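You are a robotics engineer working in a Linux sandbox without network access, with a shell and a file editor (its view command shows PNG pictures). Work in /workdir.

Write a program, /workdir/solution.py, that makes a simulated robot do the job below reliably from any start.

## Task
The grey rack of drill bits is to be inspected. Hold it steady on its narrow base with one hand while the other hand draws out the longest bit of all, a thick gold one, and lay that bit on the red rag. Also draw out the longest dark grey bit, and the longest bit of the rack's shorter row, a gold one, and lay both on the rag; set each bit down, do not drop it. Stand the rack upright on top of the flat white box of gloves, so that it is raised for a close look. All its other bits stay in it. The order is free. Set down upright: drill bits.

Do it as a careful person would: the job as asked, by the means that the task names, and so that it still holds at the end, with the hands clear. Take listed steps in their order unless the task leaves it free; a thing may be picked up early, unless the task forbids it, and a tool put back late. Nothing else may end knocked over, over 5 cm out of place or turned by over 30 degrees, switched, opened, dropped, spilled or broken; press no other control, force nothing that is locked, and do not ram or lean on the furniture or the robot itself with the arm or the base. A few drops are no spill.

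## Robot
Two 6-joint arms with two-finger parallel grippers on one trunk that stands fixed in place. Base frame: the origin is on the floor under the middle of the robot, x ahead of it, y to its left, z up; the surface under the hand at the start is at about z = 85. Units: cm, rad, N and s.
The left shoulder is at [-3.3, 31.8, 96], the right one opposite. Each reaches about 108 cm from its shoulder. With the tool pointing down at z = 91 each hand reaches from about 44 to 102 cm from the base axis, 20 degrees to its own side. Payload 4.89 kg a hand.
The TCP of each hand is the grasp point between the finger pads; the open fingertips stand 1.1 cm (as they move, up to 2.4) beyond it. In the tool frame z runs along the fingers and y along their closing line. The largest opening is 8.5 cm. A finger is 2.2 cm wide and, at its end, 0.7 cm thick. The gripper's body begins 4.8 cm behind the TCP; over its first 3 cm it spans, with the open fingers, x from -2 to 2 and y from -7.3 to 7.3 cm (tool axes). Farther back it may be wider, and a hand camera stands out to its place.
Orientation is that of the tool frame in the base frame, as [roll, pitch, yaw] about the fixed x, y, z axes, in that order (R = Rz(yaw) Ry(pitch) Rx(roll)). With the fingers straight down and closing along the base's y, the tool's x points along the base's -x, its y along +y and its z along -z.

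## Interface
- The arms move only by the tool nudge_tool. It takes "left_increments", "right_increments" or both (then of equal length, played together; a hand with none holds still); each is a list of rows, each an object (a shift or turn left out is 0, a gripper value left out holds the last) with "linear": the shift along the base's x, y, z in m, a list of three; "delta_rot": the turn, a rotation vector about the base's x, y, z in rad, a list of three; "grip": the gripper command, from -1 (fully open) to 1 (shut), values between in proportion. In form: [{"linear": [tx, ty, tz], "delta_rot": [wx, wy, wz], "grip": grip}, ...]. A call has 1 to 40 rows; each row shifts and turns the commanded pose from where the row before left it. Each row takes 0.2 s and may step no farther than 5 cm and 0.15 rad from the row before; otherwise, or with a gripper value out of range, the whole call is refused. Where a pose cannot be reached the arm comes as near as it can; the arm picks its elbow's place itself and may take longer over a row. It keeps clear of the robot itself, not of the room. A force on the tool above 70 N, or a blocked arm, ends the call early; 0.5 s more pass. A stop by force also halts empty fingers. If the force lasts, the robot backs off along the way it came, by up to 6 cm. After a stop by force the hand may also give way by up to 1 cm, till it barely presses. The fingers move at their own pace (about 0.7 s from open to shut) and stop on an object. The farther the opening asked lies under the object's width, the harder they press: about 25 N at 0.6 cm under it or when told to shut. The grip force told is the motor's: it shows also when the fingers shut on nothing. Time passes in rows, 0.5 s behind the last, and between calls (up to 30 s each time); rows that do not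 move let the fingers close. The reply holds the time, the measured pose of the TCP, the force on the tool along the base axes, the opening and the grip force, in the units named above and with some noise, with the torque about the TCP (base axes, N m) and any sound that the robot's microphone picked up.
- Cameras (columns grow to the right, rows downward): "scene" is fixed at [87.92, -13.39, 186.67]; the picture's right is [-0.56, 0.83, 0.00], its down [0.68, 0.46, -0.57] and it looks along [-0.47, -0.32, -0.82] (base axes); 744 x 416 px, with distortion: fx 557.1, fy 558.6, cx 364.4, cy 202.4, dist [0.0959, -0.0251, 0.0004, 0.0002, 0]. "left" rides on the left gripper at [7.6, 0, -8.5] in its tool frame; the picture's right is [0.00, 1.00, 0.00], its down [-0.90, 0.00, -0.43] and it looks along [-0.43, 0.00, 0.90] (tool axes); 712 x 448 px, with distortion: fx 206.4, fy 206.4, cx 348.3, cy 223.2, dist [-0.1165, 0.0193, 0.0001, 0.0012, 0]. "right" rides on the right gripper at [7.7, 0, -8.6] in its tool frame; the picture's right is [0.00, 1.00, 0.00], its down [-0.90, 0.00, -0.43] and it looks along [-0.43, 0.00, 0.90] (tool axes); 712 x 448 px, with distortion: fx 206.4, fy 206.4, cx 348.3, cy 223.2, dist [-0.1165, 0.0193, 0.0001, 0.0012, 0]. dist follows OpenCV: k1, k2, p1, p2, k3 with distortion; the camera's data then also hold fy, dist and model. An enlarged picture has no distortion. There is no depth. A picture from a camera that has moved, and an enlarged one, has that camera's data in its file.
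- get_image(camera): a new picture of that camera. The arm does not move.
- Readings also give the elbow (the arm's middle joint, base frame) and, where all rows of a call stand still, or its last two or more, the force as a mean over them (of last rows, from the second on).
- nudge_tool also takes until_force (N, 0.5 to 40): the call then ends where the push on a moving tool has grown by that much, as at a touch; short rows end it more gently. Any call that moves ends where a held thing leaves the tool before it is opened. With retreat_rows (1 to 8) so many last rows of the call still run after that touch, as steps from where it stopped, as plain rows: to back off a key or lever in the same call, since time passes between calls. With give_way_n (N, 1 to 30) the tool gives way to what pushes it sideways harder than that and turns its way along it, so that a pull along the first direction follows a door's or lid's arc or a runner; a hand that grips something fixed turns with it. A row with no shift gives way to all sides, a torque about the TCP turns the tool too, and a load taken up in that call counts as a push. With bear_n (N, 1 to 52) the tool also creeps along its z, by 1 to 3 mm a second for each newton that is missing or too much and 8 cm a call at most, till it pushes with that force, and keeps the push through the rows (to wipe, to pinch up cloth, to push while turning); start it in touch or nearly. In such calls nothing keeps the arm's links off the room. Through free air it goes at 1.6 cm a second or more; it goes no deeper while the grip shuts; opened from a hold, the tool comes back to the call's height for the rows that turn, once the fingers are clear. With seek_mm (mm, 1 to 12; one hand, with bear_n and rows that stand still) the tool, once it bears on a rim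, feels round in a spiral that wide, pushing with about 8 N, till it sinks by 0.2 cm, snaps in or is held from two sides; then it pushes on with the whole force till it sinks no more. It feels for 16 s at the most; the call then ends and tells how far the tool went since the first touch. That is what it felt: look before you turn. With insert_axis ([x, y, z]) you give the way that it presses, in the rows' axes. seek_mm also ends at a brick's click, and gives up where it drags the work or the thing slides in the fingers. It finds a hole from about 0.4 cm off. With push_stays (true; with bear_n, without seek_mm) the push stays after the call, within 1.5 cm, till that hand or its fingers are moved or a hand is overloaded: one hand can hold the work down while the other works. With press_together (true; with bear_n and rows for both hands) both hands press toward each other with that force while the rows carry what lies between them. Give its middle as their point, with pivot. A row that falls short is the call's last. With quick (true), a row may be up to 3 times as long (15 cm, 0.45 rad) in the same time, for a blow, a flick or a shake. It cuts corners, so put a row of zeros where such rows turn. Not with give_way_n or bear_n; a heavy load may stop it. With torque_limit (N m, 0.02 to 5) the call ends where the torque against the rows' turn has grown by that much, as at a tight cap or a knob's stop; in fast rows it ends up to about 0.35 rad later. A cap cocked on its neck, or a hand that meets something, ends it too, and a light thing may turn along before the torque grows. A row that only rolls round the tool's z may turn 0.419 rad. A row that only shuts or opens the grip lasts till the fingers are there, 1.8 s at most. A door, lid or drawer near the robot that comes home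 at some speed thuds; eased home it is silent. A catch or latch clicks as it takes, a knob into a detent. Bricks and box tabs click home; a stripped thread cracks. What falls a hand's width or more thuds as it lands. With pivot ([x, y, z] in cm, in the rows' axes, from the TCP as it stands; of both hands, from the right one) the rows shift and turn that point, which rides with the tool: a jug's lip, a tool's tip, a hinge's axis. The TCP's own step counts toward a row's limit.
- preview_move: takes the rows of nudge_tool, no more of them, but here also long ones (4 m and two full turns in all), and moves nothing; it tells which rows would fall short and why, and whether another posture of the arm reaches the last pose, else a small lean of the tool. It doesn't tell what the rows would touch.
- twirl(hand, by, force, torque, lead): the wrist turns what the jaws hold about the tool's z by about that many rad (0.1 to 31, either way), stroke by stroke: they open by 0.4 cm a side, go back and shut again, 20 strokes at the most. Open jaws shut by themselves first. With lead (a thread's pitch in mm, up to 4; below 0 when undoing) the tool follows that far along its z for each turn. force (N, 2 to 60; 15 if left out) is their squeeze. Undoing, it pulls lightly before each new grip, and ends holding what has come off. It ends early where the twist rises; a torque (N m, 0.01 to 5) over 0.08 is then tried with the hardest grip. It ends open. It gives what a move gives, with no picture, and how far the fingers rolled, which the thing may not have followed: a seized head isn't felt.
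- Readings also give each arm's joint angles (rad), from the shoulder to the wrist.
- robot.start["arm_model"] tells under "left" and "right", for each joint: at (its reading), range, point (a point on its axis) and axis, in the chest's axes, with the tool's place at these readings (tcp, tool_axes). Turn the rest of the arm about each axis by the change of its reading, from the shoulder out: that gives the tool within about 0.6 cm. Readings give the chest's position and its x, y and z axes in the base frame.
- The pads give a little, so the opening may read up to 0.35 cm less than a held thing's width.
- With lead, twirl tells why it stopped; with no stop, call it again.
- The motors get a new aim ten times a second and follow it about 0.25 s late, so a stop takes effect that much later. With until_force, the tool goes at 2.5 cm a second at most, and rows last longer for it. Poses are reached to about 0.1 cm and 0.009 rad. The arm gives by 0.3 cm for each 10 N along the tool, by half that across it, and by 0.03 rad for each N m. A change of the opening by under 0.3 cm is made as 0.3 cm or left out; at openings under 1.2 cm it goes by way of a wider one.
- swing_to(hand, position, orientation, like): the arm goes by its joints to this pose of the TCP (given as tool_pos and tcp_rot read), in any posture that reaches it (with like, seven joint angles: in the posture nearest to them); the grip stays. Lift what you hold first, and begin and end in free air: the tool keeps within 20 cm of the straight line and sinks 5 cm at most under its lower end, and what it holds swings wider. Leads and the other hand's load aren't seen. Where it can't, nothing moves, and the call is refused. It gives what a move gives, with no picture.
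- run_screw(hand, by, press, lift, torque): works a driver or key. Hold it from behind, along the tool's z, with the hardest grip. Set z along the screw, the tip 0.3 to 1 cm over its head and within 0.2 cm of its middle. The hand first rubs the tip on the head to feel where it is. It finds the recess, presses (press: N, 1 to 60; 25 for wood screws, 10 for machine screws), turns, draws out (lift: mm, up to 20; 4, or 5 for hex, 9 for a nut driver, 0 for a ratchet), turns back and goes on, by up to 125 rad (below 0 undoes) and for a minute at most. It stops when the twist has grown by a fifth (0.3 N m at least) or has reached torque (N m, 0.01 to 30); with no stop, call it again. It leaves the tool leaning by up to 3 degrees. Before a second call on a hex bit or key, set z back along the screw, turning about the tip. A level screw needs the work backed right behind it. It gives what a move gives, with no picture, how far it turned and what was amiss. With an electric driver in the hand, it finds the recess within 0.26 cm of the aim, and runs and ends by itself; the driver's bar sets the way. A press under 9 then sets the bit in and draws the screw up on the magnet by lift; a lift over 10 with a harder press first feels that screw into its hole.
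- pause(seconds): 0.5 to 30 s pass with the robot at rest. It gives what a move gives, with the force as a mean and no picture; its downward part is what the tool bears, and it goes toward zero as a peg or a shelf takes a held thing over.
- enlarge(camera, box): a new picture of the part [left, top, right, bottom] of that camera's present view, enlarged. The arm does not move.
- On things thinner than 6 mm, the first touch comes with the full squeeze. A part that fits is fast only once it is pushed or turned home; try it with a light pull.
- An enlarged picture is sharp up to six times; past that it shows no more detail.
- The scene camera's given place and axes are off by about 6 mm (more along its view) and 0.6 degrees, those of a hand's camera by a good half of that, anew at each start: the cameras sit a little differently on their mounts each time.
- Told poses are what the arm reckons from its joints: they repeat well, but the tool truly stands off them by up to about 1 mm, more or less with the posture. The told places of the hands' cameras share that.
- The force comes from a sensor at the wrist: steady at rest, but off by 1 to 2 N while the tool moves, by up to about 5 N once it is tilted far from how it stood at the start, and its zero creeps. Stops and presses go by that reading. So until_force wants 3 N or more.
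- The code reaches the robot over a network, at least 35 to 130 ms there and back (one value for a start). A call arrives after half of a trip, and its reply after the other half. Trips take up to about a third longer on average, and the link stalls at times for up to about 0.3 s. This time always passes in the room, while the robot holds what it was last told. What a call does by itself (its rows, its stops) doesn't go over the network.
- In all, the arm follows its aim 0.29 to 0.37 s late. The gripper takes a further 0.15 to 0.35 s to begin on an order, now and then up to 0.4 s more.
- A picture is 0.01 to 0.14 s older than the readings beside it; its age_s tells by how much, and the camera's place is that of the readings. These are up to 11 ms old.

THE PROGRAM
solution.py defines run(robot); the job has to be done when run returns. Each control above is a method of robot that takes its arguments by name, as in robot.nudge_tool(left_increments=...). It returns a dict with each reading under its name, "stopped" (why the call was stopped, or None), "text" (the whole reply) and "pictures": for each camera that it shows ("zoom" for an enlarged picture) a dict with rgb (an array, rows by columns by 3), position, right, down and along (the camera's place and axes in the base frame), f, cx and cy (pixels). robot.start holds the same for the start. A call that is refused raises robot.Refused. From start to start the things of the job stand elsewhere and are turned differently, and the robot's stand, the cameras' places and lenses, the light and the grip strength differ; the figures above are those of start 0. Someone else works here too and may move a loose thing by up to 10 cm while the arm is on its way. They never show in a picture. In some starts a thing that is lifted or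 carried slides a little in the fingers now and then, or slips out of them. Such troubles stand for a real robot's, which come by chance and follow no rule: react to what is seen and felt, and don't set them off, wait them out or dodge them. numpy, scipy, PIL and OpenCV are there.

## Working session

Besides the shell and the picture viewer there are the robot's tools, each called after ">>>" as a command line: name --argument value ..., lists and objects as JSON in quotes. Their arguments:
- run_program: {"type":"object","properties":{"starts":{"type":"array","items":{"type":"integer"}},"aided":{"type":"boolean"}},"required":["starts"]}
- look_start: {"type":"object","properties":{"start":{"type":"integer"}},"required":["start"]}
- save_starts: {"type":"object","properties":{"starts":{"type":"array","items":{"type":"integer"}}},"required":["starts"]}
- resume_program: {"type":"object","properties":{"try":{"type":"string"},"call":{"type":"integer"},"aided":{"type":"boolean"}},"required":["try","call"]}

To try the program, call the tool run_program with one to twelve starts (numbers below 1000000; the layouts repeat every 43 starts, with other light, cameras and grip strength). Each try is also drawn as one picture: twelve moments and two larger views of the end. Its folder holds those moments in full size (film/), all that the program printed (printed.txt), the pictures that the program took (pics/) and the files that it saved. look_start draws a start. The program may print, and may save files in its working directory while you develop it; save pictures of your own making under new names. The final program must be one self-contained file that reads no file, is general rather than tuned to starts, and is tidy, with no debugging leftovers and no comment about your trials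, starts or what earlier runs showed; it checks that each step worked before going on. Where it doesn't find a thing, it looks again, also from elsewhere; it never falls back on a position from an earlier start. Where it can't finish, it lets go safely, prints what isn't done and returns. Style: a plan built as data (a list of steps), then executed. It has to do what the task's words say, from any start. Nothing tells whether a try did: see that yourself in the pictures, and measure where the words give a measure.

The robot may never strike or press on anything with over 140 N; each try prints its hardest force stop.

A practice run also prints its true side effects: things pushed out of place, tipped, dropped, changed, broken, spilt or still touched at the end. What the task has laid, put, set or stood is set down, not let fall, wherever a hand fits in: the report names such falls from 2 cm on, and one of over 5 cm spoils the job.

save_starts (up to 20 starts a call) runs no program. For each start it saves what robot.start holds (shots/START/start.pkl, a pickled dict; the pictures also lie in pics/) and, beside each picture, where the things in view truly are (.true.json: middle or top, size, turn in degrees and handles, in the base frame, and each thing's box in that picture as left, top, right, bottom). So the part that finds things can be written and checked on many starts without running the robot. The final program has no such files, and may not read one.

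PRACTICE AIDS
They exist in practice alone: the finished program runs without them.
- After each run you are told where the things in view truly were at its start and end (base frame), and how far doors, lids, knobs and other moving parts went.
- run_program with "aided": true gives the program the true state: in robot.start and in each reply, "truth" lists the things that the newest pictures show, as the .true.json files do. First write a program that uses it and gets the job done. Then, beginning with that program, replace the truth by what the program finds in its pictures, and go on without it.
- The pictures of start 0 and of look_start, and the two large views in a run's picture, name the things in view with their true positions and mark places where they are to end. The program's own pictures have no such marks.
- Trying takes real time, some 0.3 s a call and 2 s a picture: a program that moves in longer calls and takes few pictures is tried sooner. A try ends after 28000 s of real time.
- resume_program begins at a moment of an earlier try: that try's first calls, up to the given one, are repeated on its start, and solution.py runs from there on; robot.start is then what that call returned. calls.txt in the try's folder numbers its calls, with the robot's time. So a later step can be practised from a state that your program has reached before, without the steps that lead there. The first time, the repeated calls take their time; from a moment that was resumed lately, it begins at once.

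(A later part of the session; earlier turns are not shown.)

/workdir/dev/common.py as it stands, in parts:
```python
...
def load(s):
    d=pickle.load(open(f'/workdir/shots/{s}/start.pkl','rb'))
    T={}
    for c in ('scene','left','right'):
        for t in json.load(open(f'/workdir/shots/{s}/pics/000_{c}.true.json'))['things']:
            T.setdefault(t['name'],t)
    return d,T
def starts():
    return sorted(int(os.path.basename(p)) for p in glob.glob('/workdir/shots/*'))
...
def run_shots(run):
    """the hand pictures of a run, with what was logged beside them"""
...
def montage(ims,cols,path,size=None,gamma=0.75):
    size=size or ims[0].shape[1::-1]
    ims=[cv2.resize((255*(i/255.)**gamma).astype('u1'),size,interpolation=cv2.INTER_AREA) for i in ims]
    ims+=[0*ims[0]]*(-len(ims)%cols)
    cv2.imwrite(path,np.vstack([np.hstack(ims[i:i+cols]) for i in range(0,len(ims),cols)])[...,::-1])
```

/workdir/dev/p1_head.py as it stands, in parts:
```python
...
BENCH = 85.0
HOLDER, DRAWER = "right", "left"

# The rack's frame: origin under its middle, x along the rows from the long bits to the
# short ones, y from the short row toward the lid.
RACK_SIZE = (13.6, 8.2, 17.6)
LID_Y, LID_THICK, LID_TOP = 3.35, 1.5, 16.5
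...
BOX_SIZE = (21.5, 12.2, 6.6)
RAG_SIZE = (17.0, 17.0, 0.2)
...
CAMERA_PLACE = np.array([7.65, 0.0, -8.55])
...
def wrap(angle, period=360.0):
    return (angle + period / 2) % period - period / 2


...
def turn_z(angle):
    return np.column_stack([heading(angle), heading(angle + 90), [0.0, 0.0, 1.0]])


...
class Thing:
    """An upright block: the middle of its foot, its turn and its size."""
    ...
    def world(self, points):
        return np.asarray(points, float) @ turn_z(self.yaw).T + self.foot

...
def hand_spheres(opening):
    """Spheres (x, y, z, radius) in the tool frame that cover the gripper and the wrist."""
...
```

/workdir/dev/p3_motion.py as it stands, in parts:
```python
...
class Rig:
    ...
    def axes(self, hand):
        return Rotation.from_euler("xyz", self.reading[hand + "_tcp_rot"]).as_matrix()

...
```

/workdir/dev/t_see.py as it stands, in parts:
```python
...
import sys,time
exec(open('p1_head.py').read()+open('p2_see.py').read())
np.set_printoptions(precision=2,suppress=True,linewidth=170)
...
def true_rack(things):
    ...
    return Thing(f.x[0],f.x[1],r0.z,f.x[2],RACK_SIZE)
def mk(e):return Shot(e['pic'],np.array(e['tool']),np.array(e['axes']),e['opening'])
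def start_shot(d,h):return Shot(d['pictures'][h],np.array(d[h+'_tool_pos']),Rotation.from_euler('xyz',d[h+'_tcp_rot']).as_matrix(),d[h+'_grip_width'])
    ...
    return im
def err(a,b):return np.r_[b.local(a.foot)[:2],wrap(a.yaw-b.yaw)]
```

```bash
cd /workdir/dev; cat > /tmp/a.py <<'E'
from t_see import *
S=run_shots('008')
print([(i,e['tag'],e['hand']) for i,e in enumerate(S)])
montage([S[i]['pic']['rgb'] for i in (0,1,2,5)],2,'out/z.png',size=(712,448))
E
PYTHONPATH=. python3 /tmp/a.py; cat ../runs/008*/log.txt | cut -c1-220 | head -80
```

```text
2.1   move right [ 52.78 -55.   120.74 180.    84.4 ] err [-0.01  0.01 -0.09  0.01 -0.07] F [-0.2, 0.3, 0.0] T [-0.05, -0.02, 0.0] 8.53 None
4.3   move left [ 52.78  -5.   120.74 180.    84.4 ] err [-0.02  0.05 -0.02 -0.09  0.33] F [-0.1, 0.0, 0.9] T [-0.02, -0.04, 0.0] 8.53 None
4.3 (np.float64(3.8071362247914378), np.float64(7.06102725426582), np.float64(4.084216284376381), np.float64(3.8644424199190155), Thing(x=46.3, y=-41.2, z=85, yaw=-60, size=(13.6, 8.2, 17.6)))
9.7   move right [ 46.65 -40.67 113.62  60.   114.4 ] err [ 0.05  0.08  0.06  0.07 -0.11] F [0.0, -0.8, 0.1] T [0.11, 0.01, 0.03] 8.53 None
16.0   move right [ 42.65 -46.38 113.62 230.   114.4 ] err [-0.04  0.03  0.09 -0.16  0.18] F [-0.8, 0.3, -0.5] T [-0.02, -0.15, -0.09] 8.53 None
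20.0   move right [ 46.29 -44.67 113.86 145.    99.4 ] err [ 0.03 -0.02 -0.02  0.2  -0.18] F [-0.4, -0.1, -0.7] T [0.01, -0.07, 0.01] 8.53 None
24.9   move right [ 43.54 -40.61 106.8  197.    90.  ] err [-0.03  0.08 -0.03 -0.24  0.17] F [0.5, -0.4, 0.1] T [0.06, 0.07, 0.01] 2.67 None
29.0 None [-0.03 -0.05 -0.01  0.16 -0.29]
31.5 [ 0.1 -1.4  1. ] 1.49
33.6   move right [ 43.54 -40.61 102.3  197.    90.  ] err [-0.03 -0.04 -0.04 -0.01 -0.11] F [0.4, 0.1, -10.1] T [0.37, 0.18, -0.01] 1.49 None
33.6     {'name': 'drill index', 'centre': [45.0, -43.8, 94.8], 'size': [13.6, 8.2, 16.5], 'yaw': 17.0, 'tilt': 1, 'foot_top_z': [86.4, 103.2]}
38.1   move right [ 49.   -39.18 102.3  120.    90.  ] err [-0.02  0.01 -0.02  0.21  0.29] F [0.0, -0.1, -9.7] T [0.23, -0.34, 0.01] 1.49 None
41.7 stopped in row 9 (right hand): the force on the tool changed by as much as was asked; the commanded pose now lies on the row's line, as far along as the tool got [-0.02 -0.01  0.04  0.26  0.29] [ 0.  -0.4 -9.8]
42.9   move right [ 49.   -39.2  100.69 120.26  90.29] err [ 0.    0.    0.13 -0.46 -0.17] F [0.4, -0.7, -6.5] T [0.34, -0.24, 0.02] 1.49 None
42.9     {'name': 'drill index', 'centre': [46.3, -41.3, 93.3], 'size': [13.6, 8.2, 16.5], 'yaw': -60.0, 'tilt': 1, 'foot_top_z': [85.0, 101.7]}
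46.1   move right [ 48.98 -39.19 106.71 119.81  90.11] err [-0.05  0.05  0.01  0.   -0.  ] F [0.1, -0.3, -0.9] T [0.05, 0.01, 0.0] 2.75 None
46.1     {'name': 'drill index', 'centre': [46.2, -41.3, 93.2], 'size': [13.6, 8.2, 16.5], 'yaw': -60.0, 'tilt': 0, 'foot_top_z': [85.0, 101.5]}
46.1 Thing(x=46.3, y=-41.2, z=85, yaw=-60, size=(13.6, 8.2, 17.6))
49.0   move right [ 48.92 -39.13 109.   119.81  90.  ] err [-0.01 -0.01  0.04  0.    0.  ] F [0.4, 0.0, -0.8] T [0.0, 0.05, -0.01] 8.53 None
52.1   move right [ 51.85 -50.59 109.   120.    33.  ] err [ 0.05 -0.03  0.    0.09  0.11] F [0.0, -0.1, 1.9] T [-0.25, -0.16, -0.06] 8.53 None
54.2   move right [ 51.85 -50.59  95.61 120.    33.  ] err [0.01 0.03 0.01 0.09 0.11] F [0.3, 0.0, 2.6] T [-0.31, -0.18, -0.01] 8.53 None
58.9 None [ 0.08  0.03  0.01  0.12 -0.01]
62.0 block [ 0.5 -0.7  2.3] [-0.22, -0.11, -0.26] 7.75
62.0     {'name': 'drill index', 'centre': [46.3, -41.2, 93.2], 'size': [13.6, 8.2, 16.5], 'yaw': -60.0, 'tilt': 0, 'foot_top_z': [85.0, 101.5]}
66.5 None [-0.01  0.02  0.05  0.19 -0.01]
69.6 [-1.4 -0.3  2.5] [-0.39, -0.53, -0.27] 8.15
69.6     {'name': 'drill index', 'centre': [46.2, -41.2, 93.3], 'size': [13.6, 8.2, 16.5], 'yaw': -60.0, 'tilt': 0, 'foot_top_z': [85.0, 101.5]}
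69.6 no view 160 55
73.6   move left [ 45.23 -35.81 111.18 100.   124.4 ] err [ 0.01  0.03  0.04  0.03 -0.31] F [0.7, 0.8, 0.7] T [-0.02, 0.03, -0.05] 8.53 None
73.6 no view 40 55
73.6 no view 0 70
73.6 no view 230 75
78.5   move left [ 38.77 -30.91 109.   126.   168.  ] err [-0.02  0.05  0.04 -0.31  0.21] F [1.6, 0.6, 0.7] T [0.06, -0.01, -0.14] 2.0 None
80.2   move left [ 38.77 -30.91 102.52 126.   168.  ] err [-0.03 -0.04 -0.08  0.16  0.21] F [1.5, 0.5, 1.0] T [0.08, 0.02, -0.11] 2.0 None
85.5 None [ 0.01  0.12 -0.01  0.14 -0.42] [1.6 1.1 0.3]
88.2 gripped [1.3 1.1 0.1] 0.97
90.5   move left [ 42.22 -35.66 103.27 126.   168.  ] err [ 0.01 -0.08  0.02 -0.2   0.09] F [1.7, 1.0, -0.2] T [0.05, 0.03, -0.18] 0.92 None
92.6   move left [ 42.22 -35.66 105.27 126.   168.  ] err [-0.06  0.03 -0.01 -0.2   0.32] F [1.7, 0.7, -0.4] T [0.01, -0.01, -0.17] 0.92 None
94.9   move left [ 42.22 -35.66 107.27 126.   168.  ] err [ 0.02 -0.   -0.    0.31 -0.19] F [1.7, 1.7, -0.3] T [-0.01, 0.0, -0.25] 0.92 None
96.1 [ 1.8  1.1 -0.3]
96.1     {'name': '10 mm drill bit', 'centre': [43.3, -37.2, 101.7], 'size': [1.0, 1.0, 13.8], 'yaw': 17.0, 'tilt': 1, 'foot_top_z': [94.8, 108.6]}
96.1     {'name': 'drill index', 'centre': [46.2, -41.3, 93.2], 'size': [13.6, 8.2, 16.5], 'yaw': -60.0, 'tilt': 0, 'foot_top_z': [85.0, 101.5]}
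98.3   move left [ 38.77 -30.91 108.52 126.   168.  ] err [ 0.04  0.03  0.05 -0.19 -0.07] F [1.1, 1.0, 0.0] T [0.03, 0.02, -0.14] 0.92 None
104.6   move left [ 51.09 -14.37  90.76 240.    78.  ] err [-0.01 -0.01  0.08  0.27  0.31] F [0.5, 0.5, 0.0] T [-0.03, 0.03, -0.02] 0.92 None
104.6     {'name': '10 mm drill bit', 'centre': [48.3, -19.1, 88.9], 'size': [1.0, 1.0, 13.8], 'yaw': 150.0, 'tilt': 91, 'foot_top_z': [88.2, 89.6]}
109.7 stopped in row 16 (left hand): the force on the tool changed by as much as was asked; the commanded pose now lies on the row's line, as far along as the tool got [-0.02 -0.04 -0.02  0.19 -0.2 ] [0.  0.6 1.4]
109.7     {'name': '10 mm drill bit', 'centre': [48.3, -19.2, 85.8], 'size': [1.0, 1.0, 13.8], 'yaw': 151.0, 'tilt': 91, 'foot_top_z': [85.1, 86.6]}
110.9   move left [ 51.08 -14.41  87.84 240.19  77.8 ] err [ 0.   -0.01 -0.02  0.    0.  ] F [-0.2, 0.3, -0.1] T [-0.02, -0.06, 0.0] 0.92 None
112.2     {'name': '10 mm drill bit', 'centre': [48.3, -19.2, 85.6], 'size': [1.0, 1.0, 13.8], 'yaw': 150.0, 'tilt': 90, 'foot_top_z': [84.9, 86.2]}
114.3   move left [ 51.09 -14.42  92.83 239.69  77.8 ] err [-0.05  0.03  0.    0.    0.  ] F [-0.1, 0.8, 0.8] T [-0.11, -0.04, 0.0] 1.97 None
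114.3     {'name': '10 mm drill bit', 'centre': [48.3, -19.2, 85.6], 'size': [1.0, 1.0, 13.8], 'yaw': 150.0, 'tilt': 90, 'foot_top_z': [84.9, 86.2]}
120.8   move left [ 39.49 -32.16 102.32 126.   168.  ] err [ 0.02 -0.05 -0.07  0.1   0.1 ] F [1.2, 0.9, 0.9] T [0.07, 0.02, -0.13] 1.97 None
126.1 None [-0.03  0.02  0.06 -0.1  -0.02] [0.9 1.4 0.9]
128.6 gripped [1.2 1.5 1.6] 0.89
130.9   move left [ 42.94 -36.9  103.07 126.   168.  ] err [ 0.07  0.03  0.08 -0.1  -0.02] F [2.0, 0.7, -0.1] T [0.01, 0.03, -0.21] 0.89 None
133.0   move left [ 42.94 -36.9  105.07 126.   168.  ] err [ 0.01 -0.02 -0.04 -0.15 -0.02] F [1.8, 0.2, -0.1] T [0.04, -0.01, -0.14] 0.89 None
135.3   move left [ 42.94 -36.9  107.07 126.   168.  ] err [-0.02  0.   -0.    0.22 -0.07] F [1.5, 0.9, -0.2] T [0.01, -0.02, -0.16] 0.89 None
136.4 [ 1.3  0.7 -0.2]
136.4     {'name': '9.5 mm drill bit', 'centre': [44.0, -38.4, 101.5], 'size': [1.0, 1.0, 13.4], 'yaw': 61.0, 'tilt': 0, 'foot_top_z': [94.8, 108.2]}
136.4     {'name': 'drill index', 'centre': [46.2, -41.3, 93.2], 'size': [13.6, 8.2, 16.5], 'yaw': -60.0, 'tilt': 0, 'foot_top_z': [85.0, 101.5]}
138.7   move left [ 39.49 -32.16 108.32 126.   168.  ] err [-0.04  0.01  0.06  0.18 -0.08] F [1.1, 0.9, 0.4] T [0.08, 0.01, -0.1] 0.89 None
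144.9   move left [ 54.03 -16.07  90.76 240.    78.  ] err [-0.01 -0.07  0.08  0.07 -0.2 ] F [-0.3, 0.3, 0.2] T [0.01, -0.1, 0.01] 0.89 None
144.9     {'name': '9.5 mm drill bit', 'centre': [51.2, -20.9, 88.9], 'size': [1.0, 1.0, 13.4], 'yaw': 150.0, 'tilt': 90, 'foot_top_z': [88.3, 89.6]}
150.1 stopped in row 17 (left hand): the force on the tool changed by as much as was asked; the commanded pose now lies on the row's line, as far along as the tool got [-0.03 -0.11 -0.03 -0.05 -0.09] [-0.2  0.4  1. ]
150.1     {'name': '9.5 mm drill bit', 'centre': [51.2, -20.9, 85.8], 'size': [1.0, 1.0, 13.4], 'yaw': 150.0, 'tilt': 90, 'foot_top_z': [85.2, 86.5]}
151.3   move left [ 53.99 -16.18  87.83 239.95  77.91] err [0.01 0.01 0.   0.01 0.29] F [0.4, 0.2, 0.1] T [0.01, 0.01, -0.01] 0.89 None
152.6     {'name': '9.5 mm drill bit', 'centre': [51.3, -21.0, 85.5], 'size': [1.0, 1.0, 13.4], 'yaw': 150.0, 'tilt': 90, 'foot_top_z': [84.9, 86.2]}
154.8   move left [ 54.01 -16.18  92.83 239.96  78.2 ] err [-0.02  0.02 -0.02 -0.03 -0.29] F [-0.2, 0.0, 0.1] T [0.0, -0.05, -0.01] 2.0 None
154.8     {'name': '9.5 mm drill bit', 'centre': [51.3, -21.0, 85.5], 'size': [1.0, 1.0, 13.4], 'yaw': 150.0, 'tilt': 90, 'foot_top_z': [84.9, 86.2]}
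161.9   move left [ 36.96 -32.12 100.07 126.   160.  ] err [0.01 0.01 0.12 0.05 0.3 ] F [1.2, 0.8, 0.6] T [-0.01, 0.01, -0.11] 1.67 None
167.4 None [ 0.06 -0.04 -0.06 -0.08  0.19] [1.2 0.6 0.5]
169.9 gripped [0.6 0.8 0.4] 0.68
172.2   move left [ 40.27 -36.68 100.01 126.   160.  ] err [ 0.04 -0.04 -0.05  0.    0.19] F [1.2, 0.5, 0.2] T [0.0, 0.0, -0.09] 0.68 None
174.5   move left [ 40.27 -36.68 102.01 126.   160.  ] err [ 0.01  0.03  0.04 -0.07  0.19] F [1.0, 0.3, -0.1] T [-0.01, -0.02, -0.08] 0.68 None
176.8   move left [ 40.27 -36.68 104.01 126.   160.  ] err [-0.04 -0.06 -0.07  0.06 -0.38] F [0.9, 0.7, -0.3] T [-0.06, -0.06, -0.07] 0.68 None
177.9 [ 1.7  0.7 -0.5]
177.9     {'name': '6.8 mm drill bit', 'centre': [41.2, -38.2, 99.6], 'size': [0.7, 0.7, 11.0], 'yaw': -60.0, 'tilt': 0, 'foot_top_z': [94.1, 105.1]}
177.9     {'name': 'drill index', 'centre': [46.3, -41.3, 93.2], 'size': [13.6, 8.2, 16.5], 'yaw': -60.0, 'tilt': 0, 'foot_top_z': [85.0, 101.5]}
180.1   move left [ 36.96 -32.12 106.07 126.   160.  ] err [ 0.01  0.02  0.06 -0.18  0.02] F [1.6, 0.4, 0.5] T [0.04, 0.03, -0.14] 0.68 None
186.4   move left [ 47.56 -13.68  90.69 240.    70.  ] err [-0.06  0.12 -0.04  0.12  0.  ] F [-0.4, 0.6, 1.2] T [0.0, -0.13, 0.06] 0.68 NoneTraceback (most recent call last):
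  File "/tmp/a.py", line 1, in <module>
    from t_see import *
  File "/workdir/dev/t_see.py", line 1, in <module>
    from common import *
  File "/workdir/dev/common.py", line 1, in <module>
    import pickle, json, glob, os, numpy as np, cv2
ModuleNotFoundError: No module named 'cv2'
```

View /workdir/dev/out/z.png

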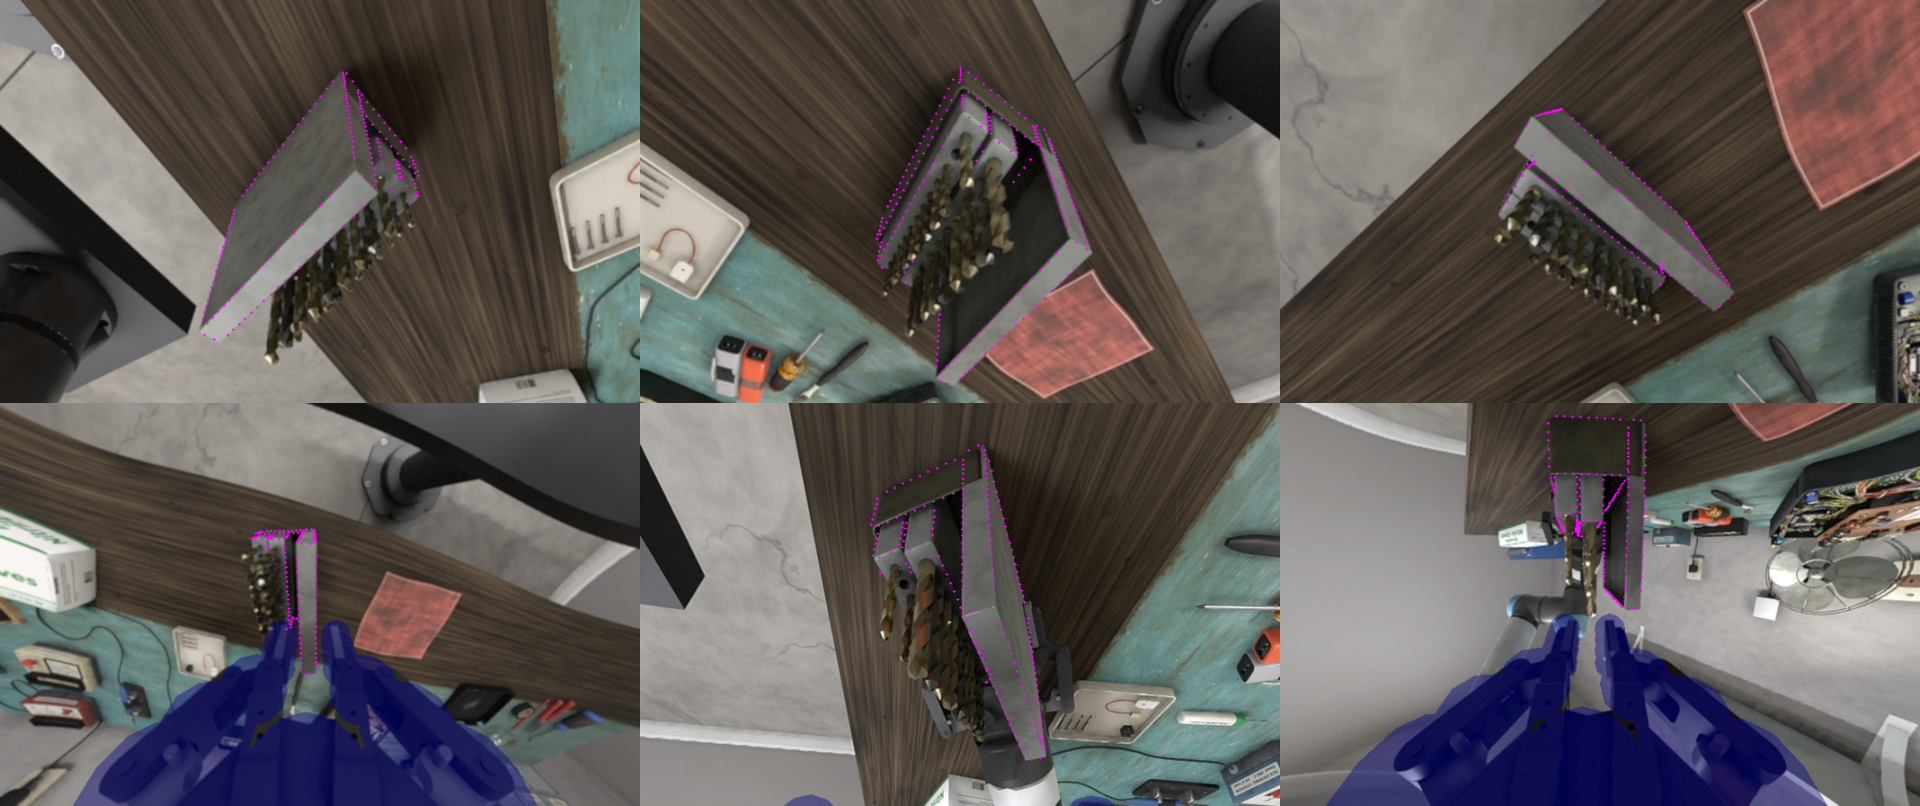

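```bash
cd /workdir/dev; echo $PYTHONPATH; cat > r <<'E'
#!/bin/bash
cd /workdir/dev; cat > /workdir/dev/_tmp$$.py; python3 _tmp$$.py "$@"; rm -f _tmp$$.py
E
chmod +x r; ./r < /tmp/a.py
```

```text
[(0, 'survey', 'right'), (1, 'survey', 'left'), (2, 'rack', 'right'), (3, 'rack', 'right'), (4, 'rack', 'right'), (5, 'hover', 'right'), (6, 'prehold', 'right'), (7, 'hold', 'right'), (8, 'rack', 'left'), (9, 'prebit', 'left'), (10, 'atbit', 'left'), (11, 'drawn', 'left'), (12, 'over', 'left'), (13, 'prebit', 'left'), (14, 'atbit', 'left'), (15, 'drawn', 'left'), (16, 'over', 'left'), (17, 'prebit', 'left'), (18, 'atbit', 'left'), (19, 'drawn', 'left'), (20, 'over', 'left'), (21, 'rag', 'left'), (22, 'box', 'right'), (23, 'overbox', 'right'), (24, 'end', 'right')]
```

View /workdir/dev/out/z.png

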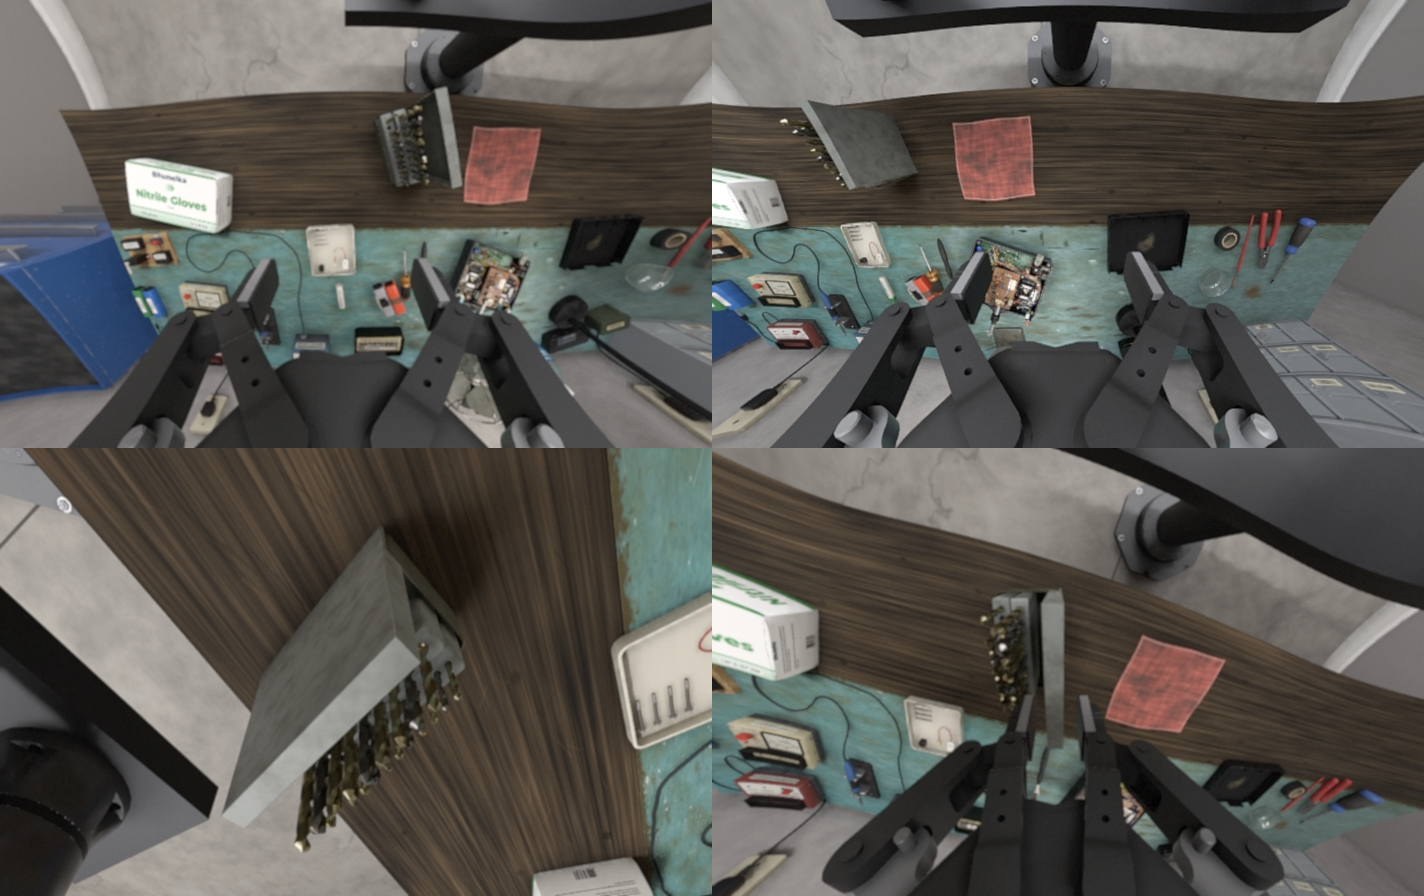

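```bash
cd /workdir/dev; ./r <<'E'
from t_see import *
ims=[]
for s in (1,2,3,5,8,13):
    d,T=load(s)
    for h in('right','left'):
        ims.append(d['pictures'][h]['rgb'])
montage(ims,4,'out/z.png',size=(475,299))
d,T=load(0);print({k:v for k,v in d['pictures']['left'].items() if k!='rgb'})
print([ (n,t['centre'],t['size']) for n,t in T.items() if 'bit' not in n])
E
```

```text
{'position': array([ 30.8 ,  -6.07, 129.01]), 'right': array([ 0.,  1., -0.]), 'down': array([ 0.9 , -0.  ,  0.43]), 'along': array([ 0.43, -0.  , -0.9 ]), 'f': 206.4, 'cx': 348.3, 'cy': 223.2, 'fy': 206.4, 'dist': array([-0.12,  0.02,  0.  ,  0.  ,  0.  ]), 'model': 'radial', 'age_s': 0.048}Traceback (most recent call last):
  File "/workdir/dev/_tmp2119.py", line 9, in <module>
    print([ (n,t['centre'],t['size']) for n,t in T.items() if 'bit' not in n])
                           ~^^^^^^^^
KeyError: 'size'
```

View /workdir/dev/out/z.png

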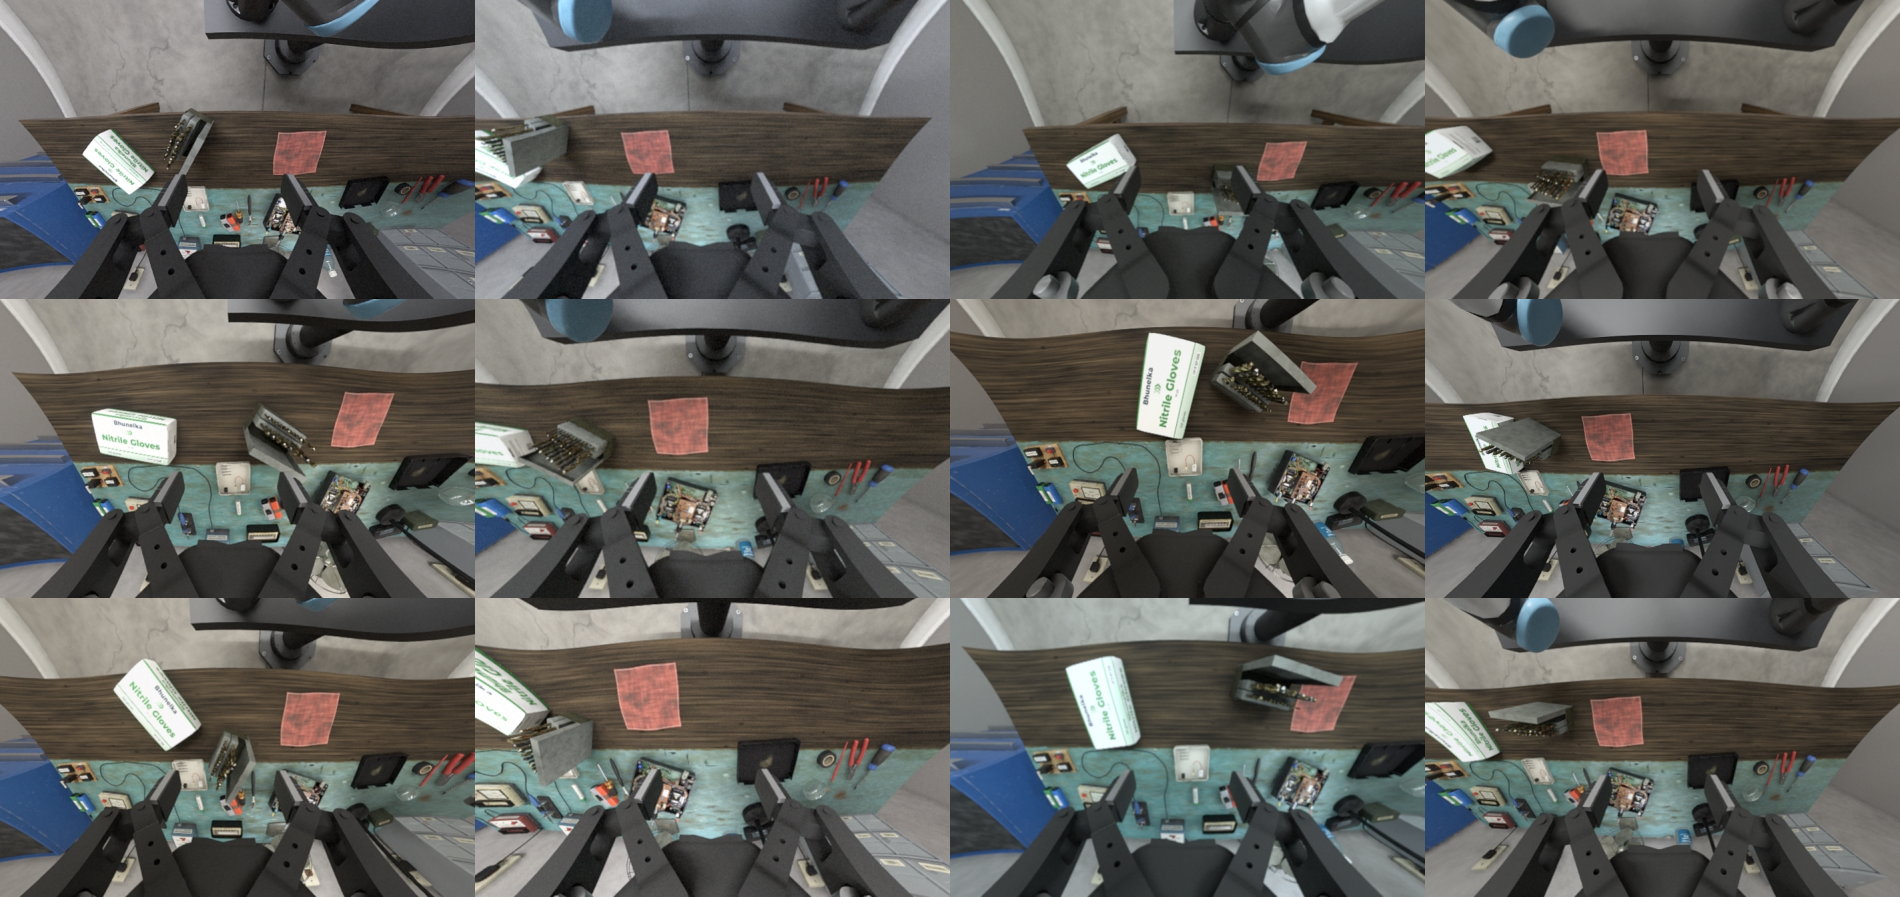

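```bash
cd /workdir/dev; cp p2_see.py old_p2.py; cat > p2_see.py <<'E'


# ---------------------------------------------------------------- seeing

class Mounts:
    """How the two hand cameras truly sit (a shift and a turn each), as learnt from what they have seen."""

    def __init__(self):
        self.values = np.zeros(12)
        self.doubt = np.diag(np.tile([0.35, 0.35, 0.45, 0.006, 0.006, 0.006], 2) ** 2)

    def learn(self, values, doubt):
        self.values = values
        self.doubt = doubt + np.diag(np.tile([0.03, 0.03, 0.03, 0.001, 0.001, 0.001], 2) ** 2)


class Shot:
    """A picture from a hand's camera, with the hand's pose at the time."""

    def __init__(self, picture, hand, position, axes, opening, mounts):
        self.picture, self.position, self.axes, self.opening, self.mounts = picture, position, axes, opening, mounts
        self.share = slice(0, 6) if hand == HOLDER else slice(6, 12)
        self.origin = np.array(picture["position"])
        self.frame = np.column_stack([picture["right"], picture["down"], picture["along"]])
        self.rgb = cv2.GaussianBlur(picture["rgb"].astype(np.float32), (0, 0), 0.8)
        red, green, blue = np.log(cv2.GaussianBlur(self.rgb, (0, 0), 0.8) + 2).transpose(2, 0, 1)
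        self.tone = np.dstack([red - green, blue - green, green])
        self.free = self.beside_fingers()

    def pixels(self, points, mounts=None):
        mount = (self.mounts.values if mounts is None else mounts)[self.share]
        local = ((points - self.origin) @ self.frame - mount[:3]) @ Rotation.from_rotvec(mount[3:]).as_matrix()
        depth = np.maximum(local[..., 2], 0.3)
        x, y = np.clip(local[..., 0] / depth, -9, 9), np.clip(local[..., 1] / depth, -9, 9)
        k1, k2, p1, p2, k3 = self.picture.get("dist", np.zeros(5))
        r = x * x + y * y
        gain = 1 + r * (k1 + r * (k2 + r * k3))
        u = x * gain + 2 * p1 * x * y + p2 * (r + 2 * x * x)
        v = y * gain + 2 * p2 * x * y + p1 * (r + 2 * y * y)
        f = self.picture["f"]
        return np.stack([self.picture["cx"] + f * u, self.picture["cy"] + self.picture.get("fy", f) * v], -1)

    def directions(self, points, tangents):
        """The points' pixels, and the way that each tangent runs in the picture."""
        pixels = self.pixels(points)
        along = self.pixels(points + 0.05 * tangents) - pixels
        return pixels, along / (np.linalg.norm(along, axis=-1, keepdims=True) + 1e-9)

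    def beside_fingers(self):
        """The part of the picture that the hand's own fingers leave free."""
        mask = np.ones(self.rgb.shape[:2], np.uint8)
        angles = np.linspace(0, 2 * np.pi, 12, endpoint=False)
        for *centre, radius in hand_spheres(self.opening):
            if centre[2] > -8.5:
                ray = centre - CAMERA_PLACE
                u = np.cross(ray, [0, 1, 0])
                v = np.cross(ray, u)
                ring = np.outer(np.cos(angles), u / np.linalg.norm(u)) + np.outer(np.sin(angles), v / np.linalg.norm(v))
                outline = self.pixels(self.position + (centre + (radius + 0.35) * ring) @ self.axes.T)
                cv2.fillConvexPoly(mask, cv2.convexHull(np.clip(outline, -5000, 5000).astype(np.int32)), 0)
        return cv2.erode(mask, np.ones((7, 7)), borderValue=0).astype(np.float32)

    def sees(self, points):
        return lookup(self.free, self.pixels(points)) > 0.9

    def colours(self):
        """How much each pixel looks like each material, judged against the bench's wood."""
        ground = grid(WORK_AREA, 1.0, BENCH).reshape(-1, 3)
        tones = lookup(self.tone, self.pixels(ground[self.sees(ground)]))
        brown = tones[(tones[:, 0] - tones[:, 1] > 0.25) & (tones[:, 1] < -0.08) & (tones[:, 0] < 0.42)]
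        wood = np.median(brown, 0) if len(brown) > 50 else WOOD_TONE
        red, blue, light = (self.tone - wood).transpose(2, 0, 1).astype(np.float32)
        plain = ramp(red, -0.08, -0.15) * ramp(red, -0.38, -0.3)
        return {"wood": ramp(np.hypot(red, blue), 0.2, 0.12) * ramp(light, 0.9, 0.7),
                "teal": ramp(red, -0.3, -0.38) * ramp(blue, 0.45, 0.35),
                "grey": plain * ramp(light, 1.5, 1.25), "white": plain * ramp(light, 1.1, 1.4),
                "red": ramp(red, 0.18, 0.28) * ramp(light, 0.0, 0.25)}

    def edge_field(self, blur):
        """The edges' directions as doubled angles, strong edges counting alike."""
        image = self.rgb / (self.rgb.mean(-1, keepdims=True) + 25)
        image = np.dstack([2 * (image - image.mean(-1, keepdims=True)), np.log(self.rgb.mean(-1) + 25)])
        dy, dx = np.gradient(image, axis=(0, 1))
        xx, yy, xy = (dx * dx).sum(-1), (dy * dy).sum(-1), (dx * dy).sum(-1)
        field = np.dstack([yy - xx, -2 * xy]) / (xx + yy + 0.05 ** 2)[..., None]
        return cv2.GaussianBlur(field * self.free[..., None], (0, 0), blur)


def ramp(values, zero, one):
    return np.clip((values - zero) / (one - zero), 0, 1)


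def grid(area, step, z):
    """Level points over the area (least x, greatest x, least y, greatest y); rows run along y."""
    x, y = np.meshgrid(np.arange(area[0], area[1] + step / 2, step), np.arange(area[2], area[3] + step / 2, step), indexing="ij")
    return np.dstack([x, y, np.full(x.shape, z)])


def lookup(image, pixels):
    """The image's values at the pixels; zero outside it."""
    flat = pixels.reshape(-1, 2).astype(np.float32)
    padded = np.resize(flat, (len(flat) // 1024 + 1, 1024, 2))
    values = cv2.remap(image, padded, None, cv2.INTER_LINEAR)
    return values.reshape((-1,) + image.shape[2:])[:len(flat)].reshape(pixels.shape[:-1] + image.shape[2:])


class Shape:
    """Points along the edges of a few boxes, each given as (low corner, high corner); screens only hide them."""

    def __init__(self, boxes, screens=(), spacing=0.7):
        self.solids = np.array(list(boxes) + list(screens), float)
        points, tangents, normals, owners = [], [], [], []
        for index, (low, high) in enumerate(self.solids[:len(boxes)]):
            for axis, sa, sb in product(range(3), (-1, 1), (-1, 1)):
                along, a, b = np.roll(np.eye(3), -axis, 0)
                length = high[axis] - low[axis]
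                count = max(int(length / spacing), 1)
                middle = (low + high) / 2 + (sa * a + sb * b) * (high - low) / 2
                for share in (np.arange(count) + 0.5) / count - 0.5:
                    points.append(middle + share * 0.9 * length * along)
                    tangents.append(along)
                    normals.append([sa * a, sb * b])
                    owners.append(index)
        self.points, self.tangents = np.array(points), np.array(tangents)
        self.normals, self.owners = np.array(normals), np.array(owners)

    def visible(self, eye):
        """Which edge points an eye, given in the shape's frame, can see."""
        rays = eye - self.points
        facing = np.einsum("nij,nj->ni", self.normals, rays).max(1) > 0
        bounds = (self.solids[:, :, None] - self.points) / np.where(np.abs(rays) < 1e-6, 1e-6, rays)
        enter, leave = bounds.min(1).max(-1), bounds.max(1).min(-1)
        hidden = (leave > np.maximum(enter, 0.003)) & (np.arange(len(self.solids))[:, None] != self.owners)
        return facing & ~hidden.any(0)


Model = namedtuple("Model", "name size period colour skin shape")
RACK = Model("rack", RACK_SIZE, 360, "grey",
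             [(x, y, z) for x in (-5.8, -2, 2, 5.8) for y, z in ((3.35, 16.5), (3.6, 11), (3.6, 5.5), (3.3, 1), (-2.7, 1), (-2.7, 6))],
             Shape([((-6.8, 2.6, 0.0), (6.8, 4.1, 16.5)), ((-6.65, -4.05, 0.0), (6.65, 2.6, 4.7)),
                    ((-6.3, -3.65, 3.0), (6.3, -1.75, 7.9)), ((-6.3, -1.5, 3.0), (6.3, 0.5, 8.4))],
                   [((-5.6, -1.0, 8.5), (0.9, 0.0, 16.9)), ((0.9, -0.9, 8.5), (5.7, -0.1, 15.5)),
                    ((-5.6, -3.05, 8.0), (0.4, -2.35, 13.6)), ((0.4, -2.95, 8.0), (5.9, -2.45, 12.3))]))
BOX = Model("glove box", BOX_SIZE, 180, "white", [(x, y, 6.6) for x in (-9.5, -6, -2, 2, 6, 9.5) for y in (-5, -2.5, 2.5, 5)],
            Shape([((-10.7, -6.05, 0.0), (10.7, 6.05, 6.6))], spacing=1.0))
RAG = Model("rag", RAG_SIZE, 90, "red", [(x, y, 0.2) for x in (-7, -3.5, 0, 3.5, 7) for y in (-7, -3.5, 0, 3.5, 7)],
            Shape([((-8.35, -8.35, 0.15), (8.35, 8.35, 0.2))], spacing=1.0))


def find_edges(shot, points, tangents, reach, mounts):
    """The picture's edge nearest to each model point, within reach cm: its pixel, its normal and its strength."""
    pixels, along = shot.pixels(points, mounts), shot.directions(points, tangents)[1]
    normals = along[:, ::-1] * [1, -1]
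    radius = np.maximum(reach * shot.picture["f"] / np.linalg.norm(points - shot.origin, axis=1), 2.0)
    offsets = np.arange(-np.ceil(radius.max(initial=2)) - 2, np.ceil(radius.max(initial=2)) + 3)
    band = (pixels[:, None, None] + offsets[:, None, None] * normals[:, None, None]
            + np.arange(-3, 4, 1.5)[:, None] * along[:, None, None])
    profile = lookup(shot.rgb, band).mean(2)
    change = profile[:, 2:] - profile[:, :-2]
    tint = change - change.mean(-1, keepdims=True)
    slope = np.sqrt(change.mean(-1) ** 2 + 4 * (tint ** 2).sum(-1))
    inner, places = slope[:, 1:-1], offsets[2:-2]
    peaks = (inner >= slope[:, :-2]) & (inner > slope[:, 2:]) & (np.abs(places) <= radius[:, None] + 0.5)
    best = np.argmax(peaks * np.sqrt(inner) * np.exp(-0.5 * (places / radius[:, None]) ** 2), 1)
    rows = np.arange(len(points))
    before, peak, after = slope[rows, best], slope[rows, best + 1], slope[rows, best + 2]
    place = places[best] + 0.5 * (before - after) / np.minimum(before - 2 * peak + after, -1e-6)
    contrast = peaks[rows, best] * peak / (profile[rows, best + 2].mean(-1) + 25)
    return pixels + np.clip(place, -99, 99)[:, None] * normals, normals, ramp(contrast, 0.04, 0.14)


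def soften(miss):
    """A residual that stops growing for stray edges."""
    return np.sign(miss) * np.sqrt(2 * np.log1p(miss ** 2 / 2))


def adjust(shots, model, thing, learn=False, reaches=(0.9, 0.6, 0.35, 0.2), spread=(9.0, 9.0, 90.0)):
    """Fits the thing's place and turn to the pictures' edges. Returns it, and how well each picture bears it out."""
    mounts, shape = shots[0].mounts, model.shape
    prior = values = np.r_[thing.x, thing.y, thing.yaw, mounts.values]
    sureness = np.linalg.inv(np.linalg.cholesky(mounts.doubt))

    def placed(v):
        return replace(thing, x=v[0], y=v[1], yaw=v[2])

    def misses(v, match):
        shot, points, found, normals, _ = match
        offsets = shot.pixels(placed(v).world(points), v[3:]) - found
        return (offsets * normals).sum(1) / max(shot.picture["f"] * 0.06 / np.linalg.norm(thing.foot - shot.origin), 0.8)

    def residuals(v):
        edges = [soften(misses(v, match)) * match[-1] * 0.3 for match in matches]
        return np.concatenate(edges + [(v[:3] - prior[:3]) / spread, sureness @ (v[3:] - prior[3:])])

    for reach in reaches:
        now, matches = placed(values), []
        for shot in shots:
            keep = shape.visible(now.local(shot.origin)) & shot.sees(now.world(shape.points))
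            points, tangents = shape.points[keep], shape.tangents[keep] @ turn_z(now.yaw).T
            matches.append((shot, points, *find_edges(shot, now.world(points), tangents, reach, values[3:])))
        fit = least_squares(residuals, values, x_scale=[1, 1, 5] + 2 * [1, 1, 1, 0.03, 0.03, 0.03], max_nfev=8)
        values = fit.x
    support = [((np.abs(misses(values, match)) < 1.5) * match[-1]).sum() / max(len(match[1]), 25) for match in matches]
    if learn and min(support) > 0.4:
        mounts.learn(values[3:], np.linalg.inv(fit.jac.T @ fit.jac)[3:, 3:])
    return placed(values), np.array(support)


def colour_share(shots, images, points):
    """The mean of the images over the last axis of points, as far as the pictures show them."""
    total = seen = 0.0
    for shot, image in zip(shots, images):
        values = lookup(np.dstack([image * shot.free, shot.free]), shot.pixels(points)).mean(-2)
        total, seen = total + values[..., 0], seen + values[..., 1]
    return total / np.maximum(seen, 0.7)


def search(shots, model, area=SEARCH_AREA, z=BENCH):
    """Finds a thing anywhere in the area: roughly by colour, then by its edges. Returns it and a score up to 1."""
    colours = [shot.colours() for shot in shots]
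    own = [colour[model.colour] for colour in colours]
    bench = [colour["wood"] + colour["teal"] for colour in colours]
    feet = grid(area, 1.5, z).reshape(-1, 1, 3)
    ring = Thing(0, 0, 0, 0, (model.size[0] + 3,) * 3).outline(count=4) * [1, 1, 0] + [0, 0, BENCH - z]
    on_bench = ramp(colour_share(shots, bench, feet + ring), 0.1, 0.35)
    feet, on_bench = feet[on_bench > 0], on_bench[on_bench > 0]
    rough = on_bench * np.max([colour_share(shots, own, feet + model.skin @ turn_z(yaw).T)
                               for yaw in range(0, model.period, 15)], 0, initial=0)
    fields = [shot.edge_field(shot.picture["f"] / 120) for shot in shots]
    best = None, 0.0
    for _ in range(3):
        if rough.max(initial=0) < max(0.35, best[1]):
            break
        centre = feet[np.argmax(rough), 0]
        rough = rough * (np.abs(feet[:, 0] - centre).max(1) > 4.6)
        near = centre + grid((-3.5, 3.5, -3.5, 3.5), 0.7, 0).reshape(-1, 1, 3)
        guesses = []
        for yaw in range(0, model.period, 5):
            guess, turn, edges = Thing(*centre, yaw, model.size), turn_z(yaw).T, 0.0
            for shot, field in zip(shots, fields):
                keep = np.flatnonzero(model.shape.visible(guess.local(shot.origin)))[::2]
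                pixels, along = shot.directions(near + model.shape.points[keep] @ turn, model.shape.tangents[keep] @ turn)
                doubled = np.stack([along[..., 0] ** 2 - along[..., 1] ** 2, 2 * along[..., 0] * along[..., 1]], -1)
                edges = edges + (lookup(field, pixels) * doubled).sum(-1).mean(-1)
            scores = edges * colour_share(shots, own, near + model.skin @ turn)
            guesses.append((scores.max(), Thing(*near[np.argmax(scores), 0], yaw, model.size)))
        for _, guess in sorted(guesses, key=lambda pair: -pair[0])[:4]:
            thing, support = adjust(shots, model, guess)
            score = np.mean(np.sort(support)[-2:]) * colour_share(shots, own, thing.world(model.skin))
            best = max(best, (thing, score), key=lambda pair: pair[1])
    return best
E
python3 - <<'E'
s=open('p1_head.py').read()
s=s.replace('''HOLDER, DRAWER = "right", "left"
''','''HOLDER, DRAWER = "right", "left"
WORK_AREA = (36.0, 60.0, -95.0, 30.0)
SEARCH_AREA = (26.0, 72.0, -112.0, 16.0)
WOOD_TONE = np.array([0.2, -0.31, 3.76])
''')
open('p1_head.py','w').write(s)
s=open('t_see.py').read()
a=s.index('def mk(e)');b=s.index('def err(')
s=s[:a]+'''def mk(e,M):return Shot(e['pic'],e['hand'],np.array(e['tool']),np.array(e['axes']),e['opening'],M)
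def start_shot(d,h,M):return Shot(d['pictures'][h],h,np.array(d[h+'_tool_pos']),Rotation.from_euler('xyz',d[h+'_tcp_rot']).as_matrix(),d[h+'_grip_width'],M)
def overlay(shot,shape,thing,k=1,im=None,col=(255,0,255)):
    if im is None:
        im=cv2.resize(shot.picture['rgb'],None,fx=k,fy=k,interpolation=cv2.INTER_CUBIC);m=cv2.resize(shot.free,im.shape[1::-1])
        im[m<.5]=im[m<.5]//2+np.array([0,0,50],'u1')
    for p in shot.pixels(thing.world(shape.points[shape.visible(thing.local(shot.origin))])):
        if np.abs(p).max()<3000:cv2.circle(im,tuple(((p+.5)*k-.5).round().astype(int).tolist()),1,col,-1)
    return im
def truths(T):
    b=T['box of nitrile gloves'];r=T['shop rag']
    return true_rack(list(T.values())),Thing(*b['centre'][:2],85,b['yaw'],BOX_SIZE),Thing(*r['centre'][:2],85,r.get('yaw',0),RAG_SIZE)
def err(a,b,period=360):return np.r_[b.local(a.foot)[:2],wrap(a.yaw-b.yaw,period)]
'''
open('t_see.py','w').write(s)
E
cat > t_search.py <<'E'
from t_see import *
hands=sys.argv[1].split(',');models=[globals()[m] for m in sys.argv[2].split(',')]
out={m.name:[] for m in models};t0=time.process_time()
for s in starts():
    d,T=load(s);M=Mounts();S=[start_shot(d,h,M) for h in hands];tr=dict(zip(('rack','glove box','rag'),truths(T)))
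    for m in models:
        th,sc=search(S,m);e=err(th,tr[m.name],m.period) if th else np.full(3,99.)
        out[m.name].append(np.r_[e,sc])
        if np.hypot(*e[:2])>1.5 or abs(e[2])>5:print(s,m.name,e,round(float(sc),2))
for k,v in out.items():
    v=np.array(v);g=v[(np.hypot(v[:,0],v[:,1])<=1.5)&(abs(v[:,2])<=5)];print(k,len(g),'mean',g.mean(0),'sd',g.std(0),'low scores',np.sort(g[:,3])[:6])
print('cpu/start',(time.process_time()-t0)/48)
E
OMP_NUM_THREADS=1 timeout 570 python3 t_search.py right,left RACK,BOX,RAG
```

```text
0 rack [-27.81 -34.11 -17.47] 0.59
2 rack [-0.14  4.92 94.18] 0.4
3 rack [ 37.94  -3.11 122.92] 0.18
4 rack [ -6.44 -34.15  27.53] 0.35
5 rack [-15.37  14.52 -60.8 ] 0.25
6 rack [  2.84 -57.54 -44.25] 0.25
7 rack [ 42.91  28.43 154.82] 0.39
8 rack [-23.09 -20.71  24.25] 0.36
9 rack [ 27.77  44.83 126.69] 0.4
10 rack [ 0.75 52.77 27.69] 0.25
11 rack [ 25.5  -19.7  106.18] 0.47
12 rack [-34.04 -31.8  -88.66] 0.32
13 rack [37.81 20.59  9.03] 0.39
14 rack [-27.91  25.4  -95.59] 0.28
16 rack [ 35.29  30.54 160.52] 0.46
17 rack [75.89 11.2  80.91] 0.33
18 rack [ 23.51 -33.28  84.15] 0.24
20 rack [-51.46  -5.03 157.96] 0.22
22 rack [ 47.64   2.94 -64.57] 0.58
23 rack [  9.92 -24.1   83.79] 0.46
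24 rack [  46.02   18.93 -174.08] 0.27
25 rack [  4.22 -30.14  75.33] 0.3
26 rack [ 34.73  23.68 147.03] 0.45
27 rack [  0.38 -24.79  58.87] 0.44
28 rack [ 28.16 -29.13 -85.65] 0.29
29 rack [ 33.71  51.34 173.61] 0.19
31 rack [  3.89 -58.01 -97.75] 0.18
32 rack [ 16.74 -39.97  43.76] 0.29
33 rack [-20.07 -36.42  -1.87] 0.4
34 rack [ -0.97 -57.78 -19.06] 0.3
35 rack [   1.65   54.76 -165.78] 0.71
39 rack [-17.86  24.54 -95.75] 0.41
40 rack [-24.1  -19.98 -19.5 ] 0.46
42 rack [-52.42 -24.24 -36.6 ] 0.47
43 rack [-29.3  -34.46 169.3 ] 0.37
45 rack [ 32.41 -23.3  -86.82] 0.29
86 rack [ -21.08  -15.99 -107.12] 0.25
rack 11 mean [ 0.01 -0.17 -0.05  0.75] sd [0.25 0.3  0.31 0.07] low scores [0.63 0.66 0.69 0.7  0.71 0.75]
glove box 48 mean [ 0.06 -0.09  0.02  0.75] sd [0.43 0.56 0.57 0.14] low scores [0.39 0.44 0.49 0.52 0.54 0.57]
rag 48 mean [-0.26 -0.22  1.66  0.79] sd [0.25 0.27 0.23 0.08] low scores [0.6  0.62 0.65 0.68 0.7  0.71]
cpu/start 3.8935253617708327
```

```bash
cd /workdir/dev; ./r <<'E'
from t_see import *
ims=[]
for s in (0,3,35):
    d,T=load(s);M=Mounts()
    for h in('right','left'):
        sh=start_shot(d,h,M);c=sh.colours()
        im=np.dstack([c['wood']*.6+c['red']+c['white'],c['grey']+c['white'],c['teal']+c['white']]).clip(0,1)*sh.free[...,None]
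        ims+=[sh.picture['rgb'],(im*255).astype('u1')]
montage(ims,4,'out/z.png',size=(475,299))
E
```

```text
(no output)
```

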